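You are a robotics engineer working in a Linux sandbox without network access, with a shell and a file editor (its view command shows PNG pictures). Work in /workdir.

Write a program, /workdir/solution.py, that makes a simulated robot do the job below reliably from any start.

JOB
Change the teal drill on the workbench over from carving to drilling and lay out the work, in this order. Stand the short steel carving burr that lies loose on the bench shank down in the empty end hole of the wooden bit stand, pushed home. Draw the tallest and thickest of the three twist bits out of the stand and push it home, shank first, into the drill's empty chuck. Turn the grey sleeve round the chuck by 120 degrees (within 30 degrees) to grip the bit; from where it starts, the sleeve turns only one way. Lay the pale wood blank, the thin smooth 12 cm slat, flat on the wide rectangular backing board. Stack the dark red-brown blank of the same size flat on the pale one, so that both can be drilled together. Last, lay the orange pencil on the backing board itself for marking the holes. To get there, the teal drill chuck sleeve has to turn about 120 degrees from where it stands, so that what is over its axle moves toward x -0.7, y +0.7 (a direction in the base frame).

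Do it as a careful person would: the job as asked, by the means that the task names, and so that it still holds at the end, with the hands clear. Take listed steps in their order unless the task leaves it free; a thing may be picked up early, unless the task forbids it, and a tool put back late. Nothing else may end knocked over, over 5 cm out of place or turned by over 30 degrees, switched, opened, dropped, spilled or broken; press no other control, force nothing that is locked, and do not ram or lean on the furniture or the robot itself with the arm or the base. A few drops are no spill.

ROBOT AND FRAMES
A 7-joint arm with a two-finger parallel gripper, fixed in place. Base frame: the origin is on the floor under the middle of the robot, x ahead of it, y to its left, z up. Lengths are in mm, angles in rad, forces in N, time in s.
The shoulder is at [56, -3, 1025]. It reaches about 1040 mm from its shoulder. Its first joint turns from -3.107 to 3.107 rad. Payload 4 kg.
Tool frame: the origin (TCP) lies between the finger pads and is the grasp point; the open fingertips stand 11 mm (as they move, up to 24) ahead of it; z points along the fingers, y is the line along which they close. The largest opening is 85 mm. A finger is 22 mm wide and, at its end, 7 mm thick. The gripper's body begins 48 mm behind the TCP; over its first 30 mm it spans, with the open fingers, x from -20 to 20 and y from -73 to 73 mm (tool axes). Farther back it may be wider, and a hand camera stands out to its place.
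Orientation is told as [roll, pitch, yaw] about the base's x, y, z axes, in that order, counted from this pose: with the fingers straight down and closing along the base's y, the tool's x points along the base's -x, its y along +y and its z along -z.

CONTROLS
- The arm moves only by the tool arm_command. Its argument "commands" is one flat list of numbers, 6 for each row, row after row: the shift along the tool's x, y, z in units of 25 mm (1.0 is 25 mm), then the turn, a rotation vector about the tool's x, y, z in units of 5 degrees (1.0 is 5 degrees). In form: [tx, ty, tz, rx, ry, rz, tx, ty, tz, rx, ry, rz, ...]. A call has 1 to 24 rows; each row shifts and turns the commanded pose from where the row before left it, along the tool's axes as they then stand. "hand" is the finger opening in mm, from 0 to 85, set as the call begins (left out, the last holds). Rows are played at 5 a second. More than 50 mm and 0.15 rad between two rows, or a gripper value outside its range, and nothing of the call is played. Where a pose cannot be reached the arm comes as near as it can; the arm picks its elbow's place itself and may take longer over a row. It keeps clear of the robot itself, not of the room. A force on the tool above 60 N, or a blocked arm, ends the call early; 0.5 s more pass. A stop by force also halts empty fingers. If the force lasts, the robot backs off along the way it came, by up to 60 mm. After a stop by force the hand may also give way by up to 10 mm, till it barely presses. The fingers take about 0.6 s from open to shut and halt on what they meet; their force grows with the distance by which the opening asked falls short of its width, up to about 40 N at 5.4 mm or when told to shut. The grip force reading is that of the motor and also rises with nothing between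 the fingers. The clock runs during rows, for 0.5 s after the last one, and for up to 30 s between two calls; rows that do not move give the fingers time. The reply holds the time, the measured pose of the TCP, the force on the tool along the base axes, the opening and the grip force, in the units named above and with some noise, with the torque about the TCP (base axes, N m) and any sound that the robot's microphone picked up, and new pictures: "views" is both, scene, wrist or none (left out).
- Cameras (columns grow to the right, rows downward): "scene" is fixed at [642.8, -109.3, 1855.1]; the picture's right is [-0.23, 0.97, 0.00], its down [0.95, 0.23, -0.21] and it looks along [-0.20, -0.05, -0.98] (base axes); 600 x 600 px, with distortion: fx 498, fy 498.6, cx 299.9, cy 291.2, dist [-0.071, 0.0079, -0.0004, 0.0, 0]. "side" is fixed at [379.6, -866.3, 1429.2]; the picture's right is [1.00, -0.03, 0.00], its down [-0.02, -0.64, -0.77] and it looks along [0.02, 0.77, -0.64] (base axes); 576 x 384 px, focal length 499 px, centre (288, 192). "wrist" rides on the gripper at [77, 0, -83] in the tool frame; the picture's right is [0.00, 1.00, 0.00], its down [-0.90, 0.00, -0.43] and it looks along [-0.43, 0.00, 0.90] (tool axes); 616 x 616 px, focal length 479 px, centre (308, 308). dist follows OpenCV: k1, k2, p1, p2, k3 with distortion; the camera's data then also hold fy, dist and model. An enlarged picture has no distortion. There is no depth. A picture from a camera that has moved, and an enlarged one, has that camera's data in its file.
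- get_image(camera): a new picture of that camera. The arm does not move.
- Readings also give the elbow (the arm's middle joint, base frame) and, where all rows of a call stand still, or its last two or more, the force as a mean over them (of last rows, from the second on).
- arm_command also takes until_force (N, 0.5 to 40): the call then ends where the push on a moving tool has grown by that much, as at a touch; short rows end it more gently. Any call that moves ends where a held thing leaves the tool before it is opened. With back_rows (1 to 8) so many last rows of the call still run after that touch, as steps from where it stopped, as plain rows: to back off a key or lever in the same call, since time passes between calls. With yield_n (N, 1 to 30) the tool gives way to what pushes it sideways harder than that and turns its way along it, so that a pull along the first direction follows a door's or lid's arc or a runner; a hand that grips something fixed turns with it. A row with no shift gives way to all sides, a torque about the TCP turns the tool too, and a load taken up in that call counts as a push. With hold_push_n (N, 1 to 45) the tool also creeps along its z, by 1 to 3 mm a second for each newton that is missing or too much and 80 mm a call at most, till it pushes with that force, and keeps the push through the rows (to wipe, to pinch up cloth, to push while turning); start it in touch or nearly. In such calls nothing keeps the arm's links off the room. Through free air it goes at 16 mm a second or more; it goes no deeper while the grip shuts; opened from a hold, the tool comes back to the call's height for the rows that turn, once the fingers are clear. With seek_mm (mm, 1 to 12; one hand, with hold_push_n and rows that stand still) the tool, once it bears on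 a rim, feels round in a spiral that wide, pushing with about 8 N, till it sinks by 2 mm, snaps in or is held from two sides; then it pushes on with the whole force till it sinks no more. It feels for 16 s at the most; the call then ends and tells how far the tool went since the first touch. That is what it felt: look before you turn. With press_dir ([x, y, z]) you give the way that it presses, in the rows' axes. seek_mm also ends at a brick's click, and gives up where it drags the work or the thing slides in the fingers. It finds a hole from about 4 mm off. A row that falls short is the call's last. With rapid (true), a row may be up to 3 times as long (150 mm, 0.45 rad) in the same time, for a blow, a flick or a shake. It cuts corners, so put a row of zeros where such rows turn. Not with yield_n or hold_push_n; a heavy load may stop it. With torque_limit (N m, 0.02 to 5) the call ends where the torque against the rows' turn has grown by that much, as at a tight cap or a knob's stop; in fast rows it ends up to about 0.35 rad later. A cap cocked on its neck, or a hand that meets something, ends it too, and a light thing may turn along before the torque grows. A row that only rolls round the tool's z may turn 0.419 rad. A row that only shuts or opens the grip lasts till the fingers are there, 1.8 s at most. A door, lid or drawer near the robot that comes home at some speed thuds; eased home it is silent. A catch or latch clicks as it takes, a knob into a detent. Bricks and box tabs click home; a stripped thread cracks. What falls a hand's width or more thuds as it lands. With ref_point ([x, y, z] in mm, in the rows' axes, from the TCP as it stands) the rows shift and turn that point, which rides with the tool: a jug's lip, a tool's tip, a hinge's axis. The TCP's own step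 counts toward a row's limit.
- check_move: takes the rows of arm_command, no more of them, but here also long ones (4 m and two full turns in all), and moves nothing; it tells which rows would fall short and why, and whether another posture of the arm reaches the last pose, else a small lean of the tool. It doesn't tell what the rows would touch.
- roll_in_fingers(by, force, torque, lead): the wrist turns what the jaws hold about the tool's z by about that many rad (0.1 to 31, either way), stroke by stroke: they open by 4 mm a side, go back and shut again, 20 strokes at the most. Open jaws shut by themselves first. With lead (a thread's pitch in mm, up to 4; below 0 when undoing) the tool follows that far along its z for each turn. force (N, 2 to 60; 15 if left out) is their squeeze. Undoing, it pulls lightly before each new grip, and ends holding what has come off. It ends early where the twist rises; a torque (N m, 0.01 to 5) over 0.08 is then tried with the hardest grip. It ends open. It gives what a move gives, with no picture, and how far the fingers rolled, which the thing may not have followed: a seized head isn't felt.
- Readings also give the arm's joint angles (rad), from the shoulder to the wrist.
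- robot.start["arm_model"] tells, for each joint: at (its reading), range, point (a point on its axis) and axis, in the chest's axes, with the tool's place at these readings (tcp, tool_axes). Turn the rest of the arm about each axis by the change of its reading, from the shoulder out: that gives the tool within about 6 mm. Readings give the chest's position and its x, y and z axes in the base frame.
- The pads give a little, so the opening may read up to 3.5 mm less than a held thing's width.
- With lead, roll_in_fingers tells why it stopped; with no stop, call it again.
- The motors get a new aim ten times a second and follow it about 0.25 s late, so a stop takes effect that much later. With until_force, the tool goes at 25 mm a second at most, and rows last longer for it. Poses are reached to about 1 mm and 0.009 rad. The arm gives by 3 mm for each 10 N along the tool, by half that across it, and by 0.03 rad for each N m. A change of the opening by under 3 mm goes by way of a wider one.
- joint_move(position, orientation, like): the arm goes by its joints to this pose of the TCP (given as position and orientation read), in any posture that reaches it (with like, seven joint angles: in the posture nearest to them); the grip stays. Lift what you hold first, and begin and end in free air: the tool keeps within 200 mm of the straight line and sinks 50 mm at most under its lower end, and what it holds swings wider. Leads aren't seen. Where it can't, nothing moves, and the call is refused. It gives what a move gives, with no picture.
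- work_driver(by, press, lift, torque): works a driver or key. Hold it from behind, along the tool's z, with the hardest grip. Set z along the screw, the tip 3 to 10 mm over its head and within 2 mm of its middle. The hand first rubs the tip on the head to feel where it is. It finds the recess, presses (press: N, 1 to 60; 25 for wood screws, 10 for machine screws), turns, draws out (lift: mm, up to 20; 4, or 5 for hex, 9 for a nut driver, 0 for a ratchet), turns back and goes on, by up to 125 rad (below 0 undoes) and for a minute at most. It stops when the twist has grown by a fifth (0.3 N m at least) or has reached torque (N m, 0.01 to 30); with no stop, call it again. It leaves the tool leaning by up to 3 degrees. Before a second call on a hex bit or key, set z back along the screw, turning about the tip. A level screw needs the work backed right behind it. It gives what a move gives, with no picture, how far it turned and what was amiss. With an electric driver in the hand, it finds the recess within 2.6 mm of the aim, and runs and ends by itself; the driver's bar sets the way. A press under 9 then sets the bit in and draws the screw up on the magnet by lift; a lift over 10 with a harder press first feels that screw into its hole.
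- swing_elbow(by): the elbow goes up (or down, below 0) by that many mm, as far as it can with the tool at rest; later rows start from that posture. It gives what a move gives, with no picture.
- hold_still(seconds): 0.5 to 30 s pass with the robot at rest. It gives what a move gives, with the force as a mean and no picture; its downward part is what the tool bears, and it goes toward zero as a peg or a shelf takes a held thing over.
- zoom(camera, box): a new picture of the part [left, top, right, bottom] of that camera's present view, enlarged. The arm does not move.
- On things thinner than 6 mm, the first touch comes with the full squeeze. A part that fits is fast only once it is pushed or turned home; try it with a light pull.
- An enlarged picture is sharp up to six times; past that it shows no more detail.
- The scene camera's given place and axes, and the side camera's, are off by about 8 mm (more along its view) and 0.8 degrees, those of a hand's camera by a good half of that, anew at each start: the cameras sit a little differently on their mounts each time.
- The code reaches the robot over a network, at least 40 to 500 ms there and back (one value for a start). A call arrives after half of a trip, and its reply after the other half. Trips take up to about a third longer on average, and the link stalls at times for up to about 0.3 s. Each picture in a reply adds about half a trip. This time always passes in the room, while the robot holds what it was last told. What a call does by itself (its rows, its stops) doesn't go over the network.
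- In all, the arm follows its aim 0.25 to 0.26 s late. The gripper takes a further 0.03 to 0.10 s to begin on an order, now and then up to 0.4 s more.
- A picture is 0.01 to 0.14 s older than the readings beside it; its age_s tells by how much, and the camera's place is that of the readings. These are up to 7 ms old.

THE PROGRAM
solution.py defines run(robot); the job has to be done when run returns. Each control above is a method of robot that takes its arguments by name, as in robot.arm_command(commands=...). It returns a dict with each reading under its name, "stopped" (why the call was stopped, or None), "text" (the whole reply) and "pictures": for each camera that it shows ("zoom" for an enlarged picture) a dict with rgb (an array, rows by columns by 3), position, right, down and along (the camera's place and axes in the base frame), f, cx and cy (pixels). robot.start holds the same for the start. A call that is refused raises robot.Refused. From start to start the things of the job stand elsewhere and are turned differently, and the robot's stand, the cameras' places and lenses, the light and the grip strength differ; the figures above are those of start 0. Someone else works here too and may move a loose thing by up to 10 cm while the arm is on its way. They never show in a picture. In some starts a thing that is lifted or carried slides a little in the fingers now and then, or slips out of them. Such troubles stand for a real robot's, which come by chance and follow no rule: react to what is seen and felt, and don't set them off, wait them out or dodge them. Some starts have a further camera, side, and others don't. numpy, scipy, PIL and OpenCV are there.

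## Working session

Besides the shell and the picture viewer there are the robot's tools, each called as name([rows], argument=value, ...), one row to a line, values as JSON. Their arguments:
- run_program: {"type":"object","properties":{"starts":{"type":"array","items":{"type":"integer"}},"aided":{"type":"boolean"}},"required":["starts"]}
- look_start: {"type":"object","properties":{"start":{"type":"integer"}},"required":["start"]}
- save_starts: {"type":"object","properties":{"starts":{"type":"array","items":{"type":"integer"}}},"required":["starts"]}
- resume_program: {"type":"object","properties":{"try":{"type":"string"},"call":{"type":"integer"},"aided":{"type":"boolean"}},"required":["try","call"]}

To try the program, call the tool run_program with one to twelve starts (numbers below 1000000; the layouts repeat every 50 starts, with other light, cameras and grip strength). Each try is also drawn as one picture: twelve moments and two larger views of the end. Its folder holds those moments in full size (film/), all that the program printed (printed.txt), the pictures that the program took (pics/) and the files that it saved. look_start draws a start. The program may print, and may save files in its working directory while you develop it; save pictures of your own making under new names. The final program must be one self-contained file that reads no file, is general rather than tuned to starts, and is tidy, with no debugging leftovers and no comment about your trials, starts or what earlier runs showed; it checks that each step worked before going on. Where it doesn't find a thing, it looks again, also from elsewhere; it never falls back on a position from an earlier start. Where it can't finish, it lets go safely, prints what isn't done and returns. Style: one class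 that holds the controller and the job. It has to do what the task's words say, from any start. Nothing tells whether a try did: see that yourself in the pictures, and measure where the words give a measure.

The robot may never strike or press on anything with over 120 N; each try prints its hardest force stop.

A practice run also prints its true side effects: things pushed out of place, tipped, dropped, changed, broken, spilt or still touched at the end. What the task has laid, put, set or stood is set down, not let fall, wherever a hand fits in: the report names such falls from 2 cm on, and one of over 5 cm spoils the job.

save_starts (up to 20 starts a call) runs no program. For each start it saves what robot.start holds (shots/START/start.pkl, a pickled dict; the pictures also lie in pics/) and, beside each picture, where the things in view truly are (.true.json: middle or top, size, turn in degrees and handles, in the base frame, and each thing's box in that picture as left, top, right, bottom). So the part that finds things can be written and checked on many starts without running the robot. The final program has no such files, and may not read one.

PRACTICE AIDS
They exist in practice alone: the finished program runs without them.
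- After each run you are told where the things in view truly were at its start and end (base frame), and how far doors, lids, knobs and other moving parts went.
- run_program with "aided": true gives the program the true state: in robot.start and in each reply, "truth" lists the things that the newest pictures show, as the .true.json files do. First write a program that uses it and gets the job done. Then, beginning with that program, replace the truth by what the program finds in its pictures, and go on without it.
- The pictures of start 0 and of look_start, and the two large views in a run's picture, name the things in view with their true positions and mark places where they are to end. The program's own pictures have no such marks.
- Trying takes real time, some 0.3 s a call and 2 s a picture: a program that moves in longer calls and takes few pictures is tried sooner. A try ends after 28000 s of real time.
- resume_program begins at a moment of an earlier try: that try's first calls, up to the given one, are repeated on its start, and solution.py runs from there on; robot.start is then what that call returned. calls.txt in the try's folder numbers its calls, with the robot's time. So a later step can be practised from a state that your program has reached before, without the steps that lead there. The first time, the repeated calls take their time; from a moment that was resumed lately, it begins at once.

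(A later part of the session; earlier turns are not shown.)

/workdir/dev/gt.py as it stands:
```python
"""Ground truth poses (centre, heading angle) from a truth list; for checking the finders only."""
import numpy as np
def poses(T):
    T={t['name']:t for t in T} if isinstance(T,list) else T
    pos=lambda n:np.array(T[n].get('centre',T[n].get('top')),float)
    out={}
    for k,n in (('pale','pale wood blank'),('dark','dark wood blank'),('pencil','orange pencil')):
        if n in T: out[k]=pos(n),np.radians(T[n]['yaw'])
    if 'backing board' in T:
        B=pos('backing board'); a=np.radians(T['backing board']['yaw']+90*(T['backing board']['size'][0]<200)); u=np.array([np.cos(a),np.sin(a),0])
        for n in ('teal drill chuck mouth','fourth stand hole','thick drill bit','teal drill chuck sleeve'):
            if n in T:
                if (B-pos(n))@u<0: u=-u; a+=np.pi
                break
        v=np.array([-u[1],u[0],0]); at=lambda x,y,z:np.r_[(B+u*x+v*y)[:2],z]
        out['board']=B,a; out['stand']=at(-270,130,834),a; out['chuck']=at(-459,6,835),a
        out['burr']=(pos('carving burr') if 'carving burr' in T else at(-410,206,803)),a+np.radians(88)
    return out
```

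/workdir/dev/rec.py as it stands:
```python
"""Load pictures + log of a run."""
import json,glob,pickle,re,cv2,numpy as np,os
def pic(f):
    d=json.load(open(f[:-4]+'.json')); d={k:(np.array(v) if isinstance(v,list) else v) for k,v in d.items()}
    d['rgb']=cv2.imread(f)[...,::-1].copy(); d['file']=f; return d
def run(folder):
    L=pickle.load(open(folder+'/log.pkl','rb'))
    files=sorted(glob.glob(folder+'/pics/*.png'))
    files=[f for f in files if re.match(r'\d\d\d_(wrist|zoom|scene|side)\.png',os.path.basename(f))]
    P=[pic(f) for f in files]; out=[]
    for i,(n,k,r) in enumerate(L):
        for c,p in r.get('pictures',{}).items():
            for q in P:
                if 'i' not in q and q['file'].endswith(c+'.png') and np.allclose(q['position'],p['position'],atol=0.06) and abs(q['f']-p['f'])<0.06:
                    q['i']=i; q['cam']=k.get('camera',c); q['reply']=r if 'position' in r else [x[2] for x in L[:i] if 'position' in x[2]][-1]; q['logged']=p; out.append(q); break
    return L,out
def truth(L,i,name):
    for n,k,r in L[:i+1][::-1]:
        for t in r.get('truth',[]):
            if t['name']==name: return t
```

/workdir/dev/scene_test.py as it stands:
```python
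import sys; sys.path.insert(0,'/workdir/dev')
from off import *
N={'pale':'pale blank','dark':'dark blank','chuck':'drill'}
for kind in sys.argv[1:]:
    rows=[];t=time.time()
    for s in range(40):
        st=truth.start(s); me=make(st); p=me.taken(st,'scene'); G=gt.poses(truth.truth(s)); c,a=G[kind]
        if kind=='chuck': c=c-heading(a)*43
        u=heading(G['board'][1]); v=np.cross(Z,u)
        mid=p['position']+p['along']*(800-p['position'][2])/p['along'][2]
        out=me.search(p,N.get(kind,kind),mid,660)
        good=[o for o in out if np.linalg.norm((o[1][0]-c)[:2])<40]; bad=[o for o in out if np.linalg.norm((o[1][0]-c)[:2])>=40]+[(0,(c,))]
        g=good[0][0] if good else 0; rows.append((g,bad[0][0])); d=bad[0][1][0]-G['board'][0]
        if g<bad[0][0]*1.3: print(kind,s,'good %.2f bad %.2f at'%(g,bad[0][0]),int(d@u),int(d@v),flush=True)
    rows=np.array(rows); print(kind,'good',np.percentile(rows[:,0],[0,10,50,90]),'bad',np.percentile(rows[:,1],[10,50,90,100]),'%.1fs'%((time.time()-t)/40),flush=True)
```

View /tmp/v/a.png

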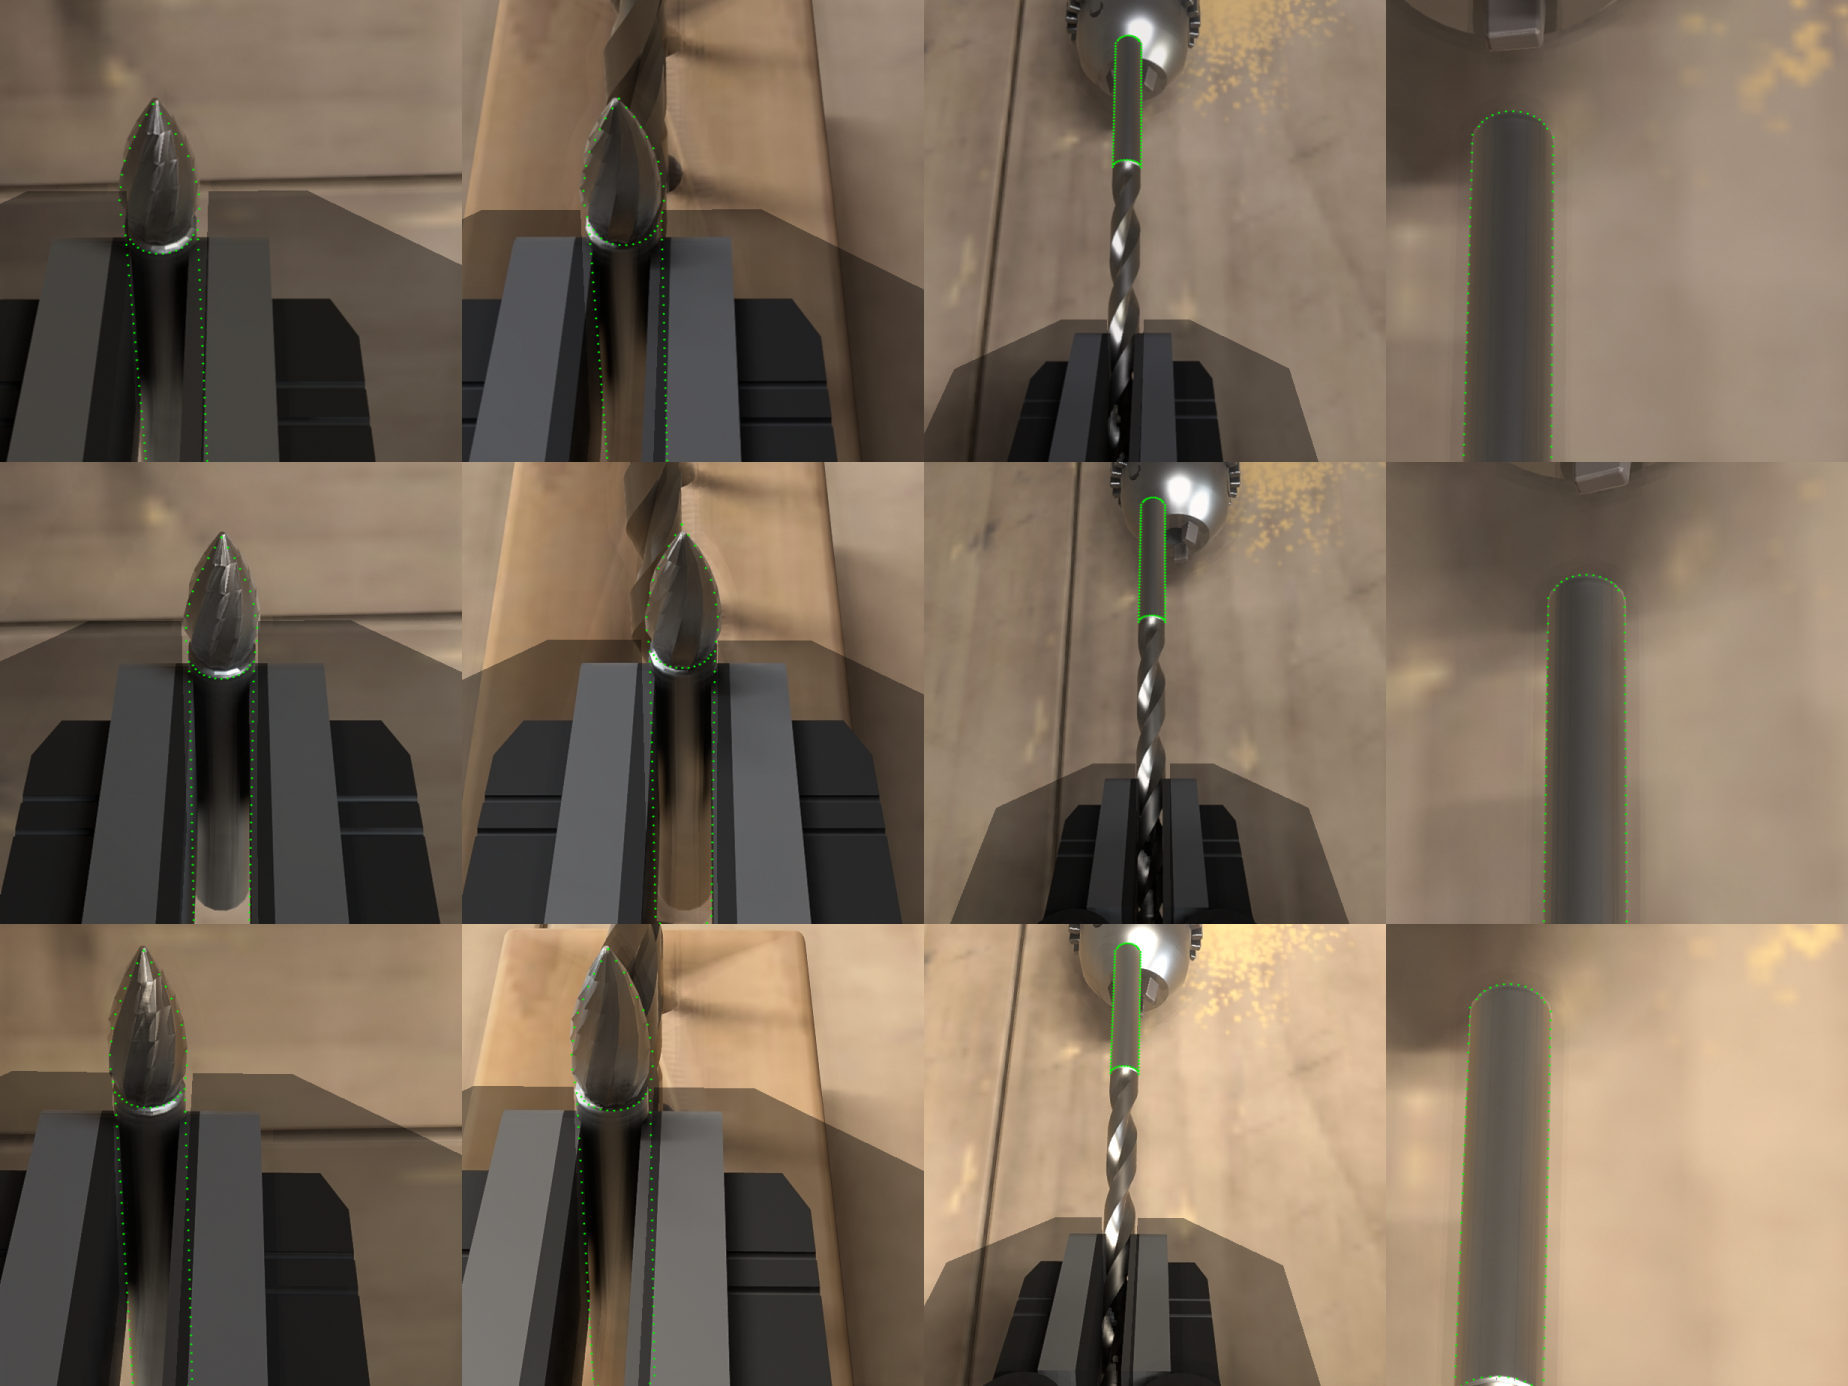

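```bash
cd /workdir && ls && ls src && cat src/00_head.py src/05_things.py src/10_motion.py
```

```text
dev
pics
runs
shots
solution.py
src
start0
00_head.py
05_things.py
10_motion.py
20_vision.py
"""Change a drill over from carving to drilling and lay out the work.

Lengths are in mm, angles in rad and forces in N, in the robot's base frame
unless a name says otherwise. A pose is a pair (position, rotation matrix).
"""
import cv2
import numpy as np
from scipy import ndimage
from scipy.optimize import least_squares
from scipy.spatial.transform import Rotation

X, Y, Z = np.eye(3)
DEG = np.pi / 180


def unit(v):
    v = np.asarray(v, float)
    return v / np.linalg.norm(v, axis=-1, keepdims=True)


def turn(rotvec):
    return Rotation.from_rotvec(rotvec).as_matrix()


def rotvec(matrix):
    return Rotation.from_matrix(matrix).as_rotvec()


def heading(angle):
    return np.array([np.cos(angle), np.sin(angle), 0.0])


def level(v):
    """The horizontal direction of v."""
    return unit(v * [1, 1, 0])


def frame(z, x):
    """The rotation with this z axis and an x axis as near to x as can be."""
    z = unit(z)
    x = unit(x - z * (x @ z))
    return np.column_stack([x, np.cross(z, x), z])


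def blur(layer, sigma):
    return cv2.GaussianBlur(layer, (0, 0), max(sigma, 0.01))


class DrillChangeover:
    """The arm's controller, what it sees, and the job."""


    # Brightness, redness and yellowness from red, green and blue.
    OPPONENTS = np.float32([[1 / 3, 1, 0], [1 / 3, -1, 1], [1 / 3, 0, -1]])
    # Usual value and spread of these, against the bench's wood, and of the roughness.
    COLOURS = {
        "bench": ((-0.03, 0, 0, 0.03), (0.25, 0.03, 0.03, 0.05)),
        "board": ((0.08, 0, 0.03, 0.02), (0.08, 0.03, 0.025, 0.03)),
        "pale": ((0.21, 0.02, 0.08, 0.035), (0.12, 0.06, 0.04, 0.03)),
        "dark": ((-0.18, 0.14, 0.05, 0.025), (0.12, 0.03, 0.04, 0.03)),
        "stand": ((-0.19, 0.05, 0.06, 0.095), (0.15, 0.025, 0.03, 0.03)),
        "orange": ((0.05, 0.05, 0.25, 0.2), (0.2, 0.08, 0.09, 0.12)),
        "steel": ((-0.04, -0.065, -0.095, 0.21), (0.25, 0.03, 0.04, 0.1)),
        "sleeve": ((-0.35, -0.085, -0.115, 0.14), (0.15, 0.03, 0.04, 0.08)),
        "gearbox": ((0.25, -0.12, -0.16, 0.09), (0.2, 0.04, 0.05, 0.06)),
        "teal": ((-0.05, -0.14, -0.12, 0.12), (0.15, 0.04, 0.04, 0.06)),
    }
    # Things from above: the height of their outline, and their parts (length, width, colour).
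    LOOKS = {
        "board": (22, [(120, 130, "board")] * 3),
        "pale blank": (18, [(40, 45, "pale")] * 3),
        "dark blank": (18, [(40, 45, "dark")] * 3),
        "stand": (34, [(42, 50, "stand")] * 3),
        "pencil": (3.5, [(44, 8, "orange")] * 3),
        "burr": (3, [(24, 6, "steel")] * 2),
        "bit": (3, [(32, 6, "steel")] * 3),
        "drill": (35, [(40, 74, "teal"), (40, 66, "gearbox"), (30, 44, "gearbox"), (36, 42, "sleeve"), (16, 31, "steel")]),
    }
    SLABS = {"board": (360, 130, 22), "pale blank": (120, 45, 18), "dark blank": (120, 45, 18), "stand": (125, 50, 34)}
    # Round things: their profile (place along, radius), and the rings that show on them.
    ROUNDS = {
        "burr": ([(-26, 3), (12, 3), (15, 3.3), (19, 2.8), (23, 1.4), (26, 0)], [(-26, 2.7), (12, 2.8)]),
        "bit": ([(-49, 3), (47, 3), (49, 0)], [(-49, 2.7), (-15, 3)]),
        "shank": ([(-49, 3), (-15, 3)], [(-49, 2.7), (-15, 3)]),
        "pencil": ([(-70, 3.8), (54, 3.8), (70, 0.5)], [(-70, 3.6)]),
        "drill": ([(-1, 21.5), (24, 21.5), (31, 21), (65, 21), (66, 17.2), (72, 17), (78, 15.8), (85, 10)],
                  [(38.7, 20.6), (55, 20.6)]),
    }
    HOLES = (-42, -14, 14, 42)
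    HOLE_RADIUS = 4.5
    HOLE_DEPTH = 26.0

    def tip(self, opening):
        """How far the fingertips stand ahead of the TCP."""
        return np.interp(opening, [25, 55, 70, 85], [24, 20.2, 16.5, 11])
    # The hand, in the tool frame.
    FINGERS_DOWN = np.diag([-1.0, 1.0, -1.0])
    HAND_BALLS = np.array([[0, 35, 5, 22], [0, -35, 5, 22], [0, 52, -55, 25], [0, -52, -55, 25],
                           [77, 0, -90, 35], [0, 0, -100, 42], [55, 0, -175, 45], [0, 0, -175, 48],
                           [0, 0, -245, 48], [0, 0, -310, 58]], float)
    TIP = 24.0              # fingertips ahead of the TCP when nearly shut
    PAD = 11.0              # half the width of a finger
    HEADROOM = 170.0        # of the hand over the bench while it travels
    SWIVELS = np.arange(-70, 71, 10) * DEG

    # ------------------------------------------------------------------ readings

    @property
    def p(self):
        return np.array(self.now["position"], float)

    @property
    def R(self):
        return Rotation.from_euler("xyz", self.now["orientation"]).as_matrix() @ self.FINGERS_DOWN

    @property
    def q(self):
        return np.array(self.now["joint angles"], float)

    @property
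    def force(self):
        return np.array(self.now.get("mean force", self.now["contact_force"]), float)

    # ---------------------------------------------------------------- kinematics

    def load_arm_model(self, start):
        model = start["arm_model"]
        axes, origin = np.array(start["chest axes"]).T, np.array(start["chest position"])
        self.joint_zero, self.joint_range = np.array(model["at"]), np.array(model["range"])
        self.joint_points = np.array(model["point"]) @ axes.T + origin
        self.joint_axes = unit(np.array(model["axis"]) @ axes.T)
        self.model_tool = axes @ model["tcp"] + origin, axes @ np.array(model["tool_axes"]).T
        (tcp,), (self.upright,), (joints,) = self.forward(np.zeros((1, 7)))
        self.shoulder = np.r_[joints[0, :2], joints[1, 2]]
        self.links = np.diff([joints[1, 2], joints[3, 2], joints[5, 2], tcp[2]])

    def forward(self, qs):
        """Tool positions, tool rotations and joint places for rows of joint angles."""
        R, t, joints = np.tile(np.eye(3), (len(qs), 1, 1)), np.zeros((len(qs), 3)), []
        for point, axis, angle in zip(self.joint_points, self.joint_axes, (qs - self.joint_zero).T):
            joints.append(R @ point + t)
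            R = R @ turn(np.outer(angle, axis))
            t = joints[-1] - R @ point
        return R @ self.model_tool[0] + t, R @ self.model_tool[1], np.stack(joints, 1)

    def postures(self, p, R):
        """Joint angles for each swivel of the elbow; None if out of reach."""
        upper, fore, hand = self.links
        wrist = p - R[:, 2] * hand - self.shoulder
        span, way = np.linalg.norm(wrist), unit(wrist)
        bend = (span ** 2 - upper ** 2 - fore ** 2) / (2 * upper * fore)
        if abs(bend) > 0.97:
            return None
        along = (upper + fore * bend) * upper / span
        up = unit(Z - way * way[2])
        side = np.outer(np.cos(self.SWIVELS), up) + np.outer(np.sin(self.SWIVELS), np.cross(way, up))
        z = (along * way + np.sqrt(upper ** 2 - along ** 2) * side) / upper
        x = unit((wrist - z * upper) / fore - z * bend)
        arm = np.stack([x, np.cross(z, x), z], -1)
        elbow = np.arccos(bend)
        rest = (arm @ turn(Y * elbow)).transpose(0, 2, 1) @ R @ self.upright.T

        def zyz(m):
            return np.stack([np.arctan2(m[:, 1, 2], m[:, 0, 2]), np.arccos(np.clip(m[:, 2, 2], -1, 1)),
                             np.arctan2(m[:, 2, 1], -m[:, 2, 0])], -1)

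        return np.c_[zyz(arm) * [1, 1, -1], np.full(len(z), elbow), zyz(rest) * [-1, 1, -1]]

    def lowest(self, p, R):
        """Height of the lowest point of the hand and of what it carries."""
        balls = np.vstack([self.HAND_BALLS, self.load_balls])
        return p[..., 2] + (R[..., 2, :] @ balls[:, :3].T - balls[:, 3]).min(-1)

    def aloft(self, p, R):
        """The pose over this one in which the hand clears all that is on the bench."""
        p = p + Z * max(0.0, self.bench + self.HEADROOM - self.lowest(p, R))
        upper, fore, hand = self.links
        wrist = p - R[:, 2] * hand - self.shoulder
        flat = np.hypot(*wrist[:2])
        near, far = (np.sqrt(max((share * (upper + fore)) ** 2 - wrist[2] ** 2, 0)) for share in (0.48, 0.97))
        return p + level(wrist) * (np.clip(flat, near, far) - flat), R

    def rank(self, poses):
        """(cost, posture aloft) for ways to work through these poses, the easiest first."""
        options = [self.postures(*pose) for pose in [self.aloft(*poses[0]), *poses]]
        if any(option is None for option in options):
            return []
        qs = np.array(options)
        margin = np.minimum(qs - self.joint_range[:, 0], self.joint_range[:, 1] - qs).min((0, 2))
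        leap = np.abs(np.diff(qs, axis=0)).max((0, 2))
        cost = (20 * np.maximum(0, 0.35 - margin) + self.SWIVELS ** 2
                + 4 * np.maximum(0, 0.5 - np.abs(qs[..., 5]).min(0)) + 3 * np.maximum(0, leap - 1)
                + 0.25 * np.abs(qs[0] - self.q).max(1))
        return [(cost[i], qs[0, i]) for i in np.argsort(cost) if margin[i] > 0.06 and leap[i] < 2.5]

    def easiest(self, plans):
        """Of (penalty, poses, ...) plans the one that suits the arm best."""
        costs = [plan[0] + min([cost for cost, _ in self.rank(plan[1])[:1]], default=np.inf) for plan in plans]
        if not np.isfinite(min(costs, default=np.inf)):
            raise RuntimeError("the arm cannot reach it")
        return plans[int(np.argmin(costs))][1:]

    # -------------------------------------------------------------------- motion

    def command(self, rows, **options):
        for first in range(0, len(rows), 24):
            chunk = np.ravel(rows[first:first + 24]).tolist()
            self.now = self.robot.arm_command(commands=chunk, **options)
            if self.now["stopped"]:
                break

    def move(self, p, R=None, step=35.0, rest=0, **options):
        """A straight move of the commanded pose. Tells whether it ran to its end."""
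        p0, R0 = self.aim
        R = R0 if R is None else R
        shift, spin = p - p0, rotvec(R0.T @ R)
        count = max(1, int(np.ceil(max(np.linalg.norm(shift) / step, np.linalg.norm(spin) / 0.12))))
        rows = [np.r_[shift @ R0 @ turn(spin * i / count) / 25, spin / (5 * DEG)] / count for i in range(count)]
        self.command(rows + [np.zeros(6)] * rest, **options)
        if not self.now["stopped"]:
            self.aim = p, R
        elif "until_force" in options and np.linalg.norm(shift) > 0:
            self.aim = p0 + unit(shift) * ((self.p - p0) @ unit(shift)), R
        else:
            self.aim = self.p, self.R
        return not self.now["stopped"]

    def shift(self, by, **options):
        return self.move(self.aim[0] + by, **options)

    def settle(self, p, R=None, within=0.6):
        """Go to a pose and trim the command till the measured pose is there."""
        R = self.aim[1] if R is None else R
        self.move(p, R, step=20, rest=1)
        for _ in range(5):
            miss = p - self.p
            if np.linalg.norm(miss) < within or np.linalg.norm(self.aim[0] - p) > 5:
                break
            self.move(self.aim[0] + 0.7 * miss, turn(0.5 * rotvec(R @ self.R.T)) @ self.aim[1], rest=1)

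    def feel(self, by, force, step=0.8):
        """Creep on till something is touched. Tells whether it was."""
        return not self.shift(by, step=step, until_force=force)

    def grip(self, opening):
        """Set the fingers' opening and return the width that they reach."""
        self.shift(np.zeros(3), rest=3, hand=float(opening))
        return self.now["width"]

    def rise(self):
        p, R = self.aloft(*self.aim)
        if np.linalg.norm(p - self.aim[0]) > 5:
            self.move(p, R)

    def joint_path(self, goal):
        """Postures that lead to the goal with the hand high, or None."""
        start = self.q
        for lift in (0.0, 0.2, 0.4, 0.6, 0.8):
            share = np.linspace(0, 1, 41)[:, None]
            path = start + share * (goal - start)
            arch = lift * np.sin(np.pi * share[:, 0]) ** 0.7
            path[:, 1] -= arch * 0.6
            path[:, 3] = np.maximum(path[:, 3] - arch * 0.4, 0.2)
            p, R, _ = self.forward(path)
            low = self.lowest(p, R)
            if low.min() > min(self.bench + self.HEADROOM, low[0], low[-1]) - 25:
                return path
        return None

    def follow(self, path, p, R):
        """Go along a joint path to the pose at its end, in legs that are nearly straight."""
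        places, turns, _ = self.forward(path)
        first, last = 0, len(path) - 1
        while first < last:
            for end in range(last, first, -1):
                share = np.linspace(0, 1, end - first + 1)[:, None]
                direct = self.forward(path[first] + share * (path[end] - path[first]))[0]
                chord = places[first] + share * (places[end] - places[first])
                if (np.abs(direct - places[first:end + 1]).max() < 20
                        and np.linalg.norm(direct - chord, axis=1).max() < 130
                        and direct[:, 2].min() > chord[:, 2].min() - 25):
                    break
            pose = (p, R) if end == last else (places[end], turns[end])
            angles = Rotation.from_matrix(pose[1] @ self.FINGERS_DOWN).as_euler("xyz")
            self.now = self.robot.joint_move(position=pose[0].tolist(), orientation=angles.tolist(),
                                             like=path[end].tolist())
            if self.now["stopped"]:
                self.aim = self.p, self.R
                return False
            self.aim, first = pose, end
        return True

    def travel(self, poses):
        """Cross the bench aloft to over the first pose, in a posture that suits them all."""
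        self.rise()
        for _, goal in self.rank(poses)[:12]:
            path = self.joint_path(goal)
            try:
                if path is not None and self.follow(path, *self.aloft(*poses[0])):
                    return
            except self.robot.Refused:
                continue
        raise RuntimeError("the arm finds no way there")

    def approach(self, poses):
        self.travel(poses)
        self.move(*poses[0], step=25, rest=1)
```

```bash
cd /workdir && cat src/20_vision.py
```

```text
    # ------------------------------------------------------------------ pictures

    def taken(self, reply, camera):
        """A picture, with its colours as logarithms and the part that no finger hides."""
        picture = dict(reply["pictures"][camera], hand=None if camera == "scene" else self.R)
        picture["tone"] = np.log(picture["rgb"].astype(np.float32) + 8) @ self.OPPONENTS
        picture["clear"] = np.ones(picture["rgb"].shape[:2], np.float32)
        if camera != "scene":
            half = self.now["width"] / 2
            for side in (1, -1):
                finger = np.array([[x, side * (half + y), z] for x in (-12, 12) for y, z in
                                   ((0.5, self.tip(2 * half) + 1), (9, self.tip(2 * half) + 1), (25, 10), (25, -45), (0.5, -45))])
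                corners = self.project(picture, self.p + finger @ self.R.T)
                cv2.fillConvexPoly(picture["clear"], cv2.convexHull(corners.astype(np.int32)), 0)
        return picture

    def snap(self, camera="wrist"):
        return self.taken(self.robot.get_image(camera=camera), camera)

    def enlarge(self, picture, place, size):
        """A new, enlarged wrist picture of so many mm round a place in this one."""
        side = picture["rgb"].shape[0]
        half = np.clip(picture["f"] * size / 2 / np.linalg.norm(place - self.eye(picture)[0]), 52, side / 2)
        x, y = np.clip(self.project(picture, place), half, side - half)
        box = [int(edge) for edge in (x - half, y - half, x + half, y + half)]
        return self.taken(self.robot.zoom(camera="wrist", box=box), "zoom")

    def eye(self, picture):
        """The camera's pose, corrected for how the hand camera sits on its mount."""
        axes = np.column_stack([picture["right"], picture["down"], picture["along"]])
        if picture["hand"] is None:
            return picture["position"], axes
        shift, spin = self.mount.reshape(2, 3) @ picture["hand"].T
        return picture["position"] + shift, turn(spin / 300) @ axes

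    def project(self, picture, points):
        position, axes = self.eye(picture)
        local = (points - position) @ axes
        xy = local[..., :2] / np.maximum(local[..., 2:], 1)
        if "dist" in picture:
            r2 = np.minimum((xy ** 2).sum(-1, keepdims=True), 2)
            xy = xy * (1 + picture["dist"][0] * r2 + picture["dist"][1] * r2 ** 2)
        return xy * picture["f"] + [picture["cx"] - 0.5, picture["cy"] - 0.5]

    def on_bench(self, picture, pixels):
        position, axes = self.eye(picture)
        xy = (pixels - [picture["cx"] - 0.5, picture["cy"] - 0.5]) / picture["f"]
        rays = np.c_[xy, np.ones(len(xy))] @ axes.T
        return position + rays * (self.bench - position[2]) / rays[:, 2:]

    def sample(self, picture, layer, points):
        """The values of a layer of the picture at a 2D array of places."""
        return cv2.remap(layer, self.project(picture, points).astype(np.float32), None, cv2.INTER_LINEAR)

    def grid(self, middle, reach, pitch, height=0.0):
        x, y = np.meshgrid(*[np.arange(-reach, reach + pitch / 2, pitch)] * 2)
        return np.dstack([x + middle[0], y + middle[1], np.full(x.shape, self.bench + height)])

    def calibrate(self, pictures, middle):
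        """Find the camera's seat and the bench's height that make the wood grain agree between views."""
        for pitch, levels in ((1.5, 2), (0.7, 1), (0.7, 0)):
            grid = self.grid(middle, 260, pitch)
            plans, masks, pairs = [], [], []
            for picture in pictures:
                grey = self.sample(picture, picture["tone"], grid)[..., 0]
                grain = blur(grey, 1.2) - blur(grey, 5)
                plans.append(np.uint8(np.clip(128 + 50 * grain / np.sqrt(blur(grain ** 2, 10) + 1e-5), 0, 255)))
                masks.append(ndimage.minimum_filter(self.sample(picture, picture["clear"], grid) > 0.9, 31))
            for a, b in zip(*np.triu_indices(len(pictures), 1)):
                spots = cv2.goodFeaturesToTrack(plans[a], 120, 0.05, 12, mask=np.uint8(masks[a] & masks[b]),
                                                blockSize=15)
                if spots is None:
                    continue
                moved, found, error = cv2.calcOpticalFlowPyrLK(plans[a], plans[b], spots, None,
                                                               winSize=(27, 27), maxLevel=levels)
                good = (found[:, 0] > 0) & (error[:, 0] < 24)
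                pairs.append([(pictures[i], self.project(pictures[i], grid[0, 0] + pitch * xy[good, 0] @ [X, Y]))
                              for i, xy in ((a, spots), (b, moved))])

            def misses(values):
                self.mount, self.bench = values[:6], values[6]
                pixels = np.concatenate([(self.project(b[0], self.on_bench(*a)) - b[1]).ravel() for a, b in pairs])
                return np.r_[pixels / (1 + (pixels / pitch * 1.5) ** 2) ** 0.35, self.mount / 3]

            misses(least_squares(misses, np.r_[self.mount, self.bench], diff_step=None).x)

    # ------------------------------------------------------------ finding things

    def edges(self, tone, faint):
        """Edge strength (0 to 1) times the cosine and sine of twice the edge's normal, and the gradient."""
        gx, gy = (cv2.Sobel(tone * np.float32([1, 2, 2]), -1, *order) / 8 for order in ((1, 0), (0, 1)))
        xx, yy, xy = (gx * gx).sum(-1), (gy * gy).sum(-1), (gx * gy).sum(-1)
        return np.dstack([xx - yy, 2 * xy]) / (xx + yy + faint ** 2)[..., None], np.sqrt(xx + yy)

    def against_bench(self, picture, grid, window):
        """Colours on a grid as shares of the bench's colour round there."""
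        middle = len(grid) // 2
        coarser = np.linalg.norm(np.diff(self.project(picture, grid[middle, middle:middle + 2]), axis=0))
        rgb = blur(picture["rgb"].astype(np.float32) + 8, 0.3 * coarser)
        bench = np.median(rgb[::8, ::8][picture["clear"][::8, ::8] > 0], axis=0)
        clear = self.sample(picture, picture["clear"], grid)[..., None] > 0.99
        plan = np.where(clear, self.sample(picture, rgb, grid), bench) / bench
        for bright in (1, 0):       # a channel that is burnt out follows the next one
            burnt = plan[..., bright] * bench[bright] > 245
            plan[burnt, bright] = plan[burnt, bright:bright + 2].max(-1)
        step = max(1, int(window / 9))
        around = ndimage.median_filter(plan[step // 2::step, step // 2::step], (9, 9, 1))
        around = cv2.resize(around, plan.shape[:2])
        light = around.mean(-1, keepdims=True)
        shares = plan / np.clip(light, 0.55, 1.6) / np.clip(around / light, 0.97, 1.03)
        return (shares - 1) @ self.OPPONENTS, clear

    def search(self, picture, name, middle, reach):
        """(score, pose) of the places in a picture that look most like a thing, the best first."""
        height, parts = self.LOOKS[name]
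        length, width = sum(part[0] for part in parts), parts[-1][1]
        pitch = np.clip(width / 15, 2, 4)
        grid = self.grid(middle, reach, pitch, height)
        tone, clear = self.against_bench(picture, grid, (3 * width + 40) / pitch)
        edges, rough = self.edges(tone, 0.025)
        look, edges, size = np.dstack([tone, rough]) * clear, edges * clear, len(grid)
        finds = []
        for angle in np.arange(0, np.pi * (1 if parts[0] == parts[-1] else 2), 3 * pitch / min(length, 18 * width)):
            warp = cv2.getRotationMatrix2D(((size - 1) / 2,) * 2, angle / DEG, 1)
            colours = cv2.warpAffine(look, warp, (size, size))
            across = cv2.warpAffine(edges @ np.float32([np.cos(2 * angle), np.sin(2 * angle)]), warp, (size, size))
            boxes = {}

            def box(colour, long, wide, x, y):
                key = colour, int(long / pitch) | 1, int(wide / pitch) | 1
                if key not in boxes and colour:
                    usual, spread = np.float32(self.COLOURS[colour])
                    off = (cv2.blur(colours, key[1:]) - usual) / spread
                    boxes[key] = 1 / (1 + off ** 2 @ np.full(4, 0.25, np.float32))
                elif key not in boxes:
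                    boxes[key] = cv2.blur(across, key[1:])
                return np.roll(boxes[key], (-round(y / pitch), -round(x / pitch)), (0, 1))

            inside, outside, rim, x = [], [], [], -length / 2
            for long, wide, colour in parts:
                inside.append(box(colour, 0.8 * long, 0.7 * wide, x + long / 2, 0))
                for side in (1, -1):
                    outside.append(box("bench", long, 10, x + long / 2, side * (wide / 2 + 12)))
                    rim.append(-box(None, long, 0, x + long / 2, side * wide / 2))
                x += long
            for side in (1, -1) if parts[0] == parts[-1] else (1,):
                outside.append(box("bench", 16, 0.7 * width, side * (length / 2 + 18), 0))
                if width > 40:
                    rim.append(box(None, 0, 0.8 * width, side * length / 2, 0))
            score = (np.min(inside, 0) + np.mean(inside, 0)) / 2 * np.mean(outside, 0) * np.mean(rim, 0)
            for row, column in np.argwhere((score == cv2.dilate(score, np.ones((15, 15)))) & (score > 0.08)):
                place = grid[0, 0] + pitch * (cv2.invertAffineTransform(warp) @ [column, row, 1]) @ [X, Y]
                finds.append((score[row, column], (place, turn(Z * angle))))
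        best = []
        for score, pose in sorted(finds, key=lambda find: -find[0]):
            if len(best) < 4 and all(np.linalg.norm(pose[0] - other[0]) > 50 for _, other in best):
                best.append((score, pose))
        return best

    def outline(self, name, eye):
        """The lines that a thing shows to an eye, all in the thing's frame (x along it)."""
        arc = np.linspace(-1, 1, 13)[:, None]
        if name in self.SLABS:
            corners = self.SLABS[name] * np.array([[1, 1, 0], [-1, 1, 0], [-1, -1, 0], [1, -1, 0]]) / 2
            lines = [np.linspace(corners[i - 1], corners[i], 17) for i in range(4)]
            ring = self.HOLE_RADIUS * (np.cos(np.pi * arc) * X + np.sin(np.pi * arc) * Y)
            return lines + [ring + X * x for x in self.HOLES if name == "stand"]
        profile, rings = self.ROUNDS[name]
        near = unit(eye * [0, 1, 1])
        side = np.cross(X, near)
        x = np.linspace(profile[0][0], profile[-1][0], 41)[:, None]
        r = np.interp(x, *np.transpose(profile))
        cos = np.clip((r + np.gradient(r, x[:, 0], axis=0) * (eye[0] - x)) / (eye @ near), -1, 1)
        lines = [x * X + r * (cos * near + sign * np.sqrt(1 - cos ** 2) * side) for sign in (1, -1)]
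        return lines + [x * X + r * (np.cos(1.2 * arc) * near + np.sin(1.2 * arc) * side) for x, r in rings]

    def fit(self, pictures, name, pose, spread):
        """Shift and turn a thing till its outline lies on the pictures' edges. Returns (score, pose).

        The spread tells how unsure the pose is: mm along, then degrees about, the thing's axes.
        """
        spread = np.array(spread) * [1, 1, 1, DEG, DEG, DEG]
        sharp = [np.dstack([self.edges(blur(picture["tone"], 0.8), 0.03)[0], np.ones_like(picture["clear"])])
                 * cv2.erode(picture["clear"], np.ones((5, 5)))[..., None] for picture in pictures]
        draws, mean, scatter = np.random.default_rng(0), np.zeros(6), np.eye(6)
        best = pose
        for softness in (4, 2, 1):
            layers = [blur(layer, softness) for layer in sharp]
            outlines = [self.outline(name, (self.eye(picture)[0] - best[0]) @ best[1]) for picture in pictures]
            for _ in range(5):
                values = mean + draws.standard_normal((700, 6)) @ np.linalg.cholesky(scatter).T
                places = pose[0] + (values * spread)[:, :3] @ pose[1].T
                turns = pose[1] @ turn((values * spread)[:, 3:])
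                agree, seen = 0, 0
                for picture, layer, lines in zip(pictures, layers, outlines):
                    ends = np.concatenate([np.stack([line[:-1], line[1:]]) for line in lines], 1)
                    weights = np.concatenate([np.full(len(line) - 1, 1 / (len(line) - 1)) for line in lines])
                    a, b = (self.project(picture, places[:, None] + end @ turns.transpose(0, 2, 1)) for end in ends)
                    normal = 2 * np.arctan2(*(b - a).transpose(2, 0, 1)[::-1])
                    found = cv2.remap(layer, np.float32(a + b) / 2, None, cv2.INTER_LINEAR)
                    agree -= (found[..., 0] * np.cos(normal) + found[..., 1] * np.sin(normal)) @ weights / len(lines)
                    seen += found[..., 2] @ weights / len(lines)
                scores = agree / np.maximum(seen, 0.4 * len(pictures))
                elite = np.argsort(0.004 * (values ** 2).sum(1) - scores)[:50]
                mean, scatter = values[elite].mean(0), 1.5 * np.cov(values[elite].T) + 1e-4 * np.eye(6)
                best = pose[0] + pose[1] @ (mean * spread)[:3], pose[1] @ turn((mean * spread)[3:])
        return scores[elite].mean(), best

    def stub(self, picture, foot, way):
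        """How far a thin rod is seen to stand out from a place, about along a direction."""
        lengths = np.arange(0, 90, 0.5)
        side = unit(np.cross(way, foot - self.eye(picture)[0]))
        lines = foot + lengths[:, None] * (way + np.arange(-8, 9)[:, None, None] * DEG * side)
        left, middle, right = (self.sample(picture, blur(picture["tone"], 1.5), lines + side * y) for y in (-5.5, 0, 5.5))
        contrast = ((middle - left) * (middle - right)) @ [1, 4, 4]
        gain = np.cumsum(np.clip(contrast / 0.2 ** 2, 0, 1) - 0.6, axis=1)
        return lengths[gain.max(0).argmax()]
```

```bash
cd /workdir && cat e6.py devbase.py off.py rec.py gt.py scene_test.py
```

```text
cat: e6.py: No such file or directory
cat: devbase.py: No such file or directory
cat: off.py: No such file or directory
cat: rec.py: No such file or directory
cat: gt.py: No such file or directory
cat: scene_test.py: No such file or directory
```

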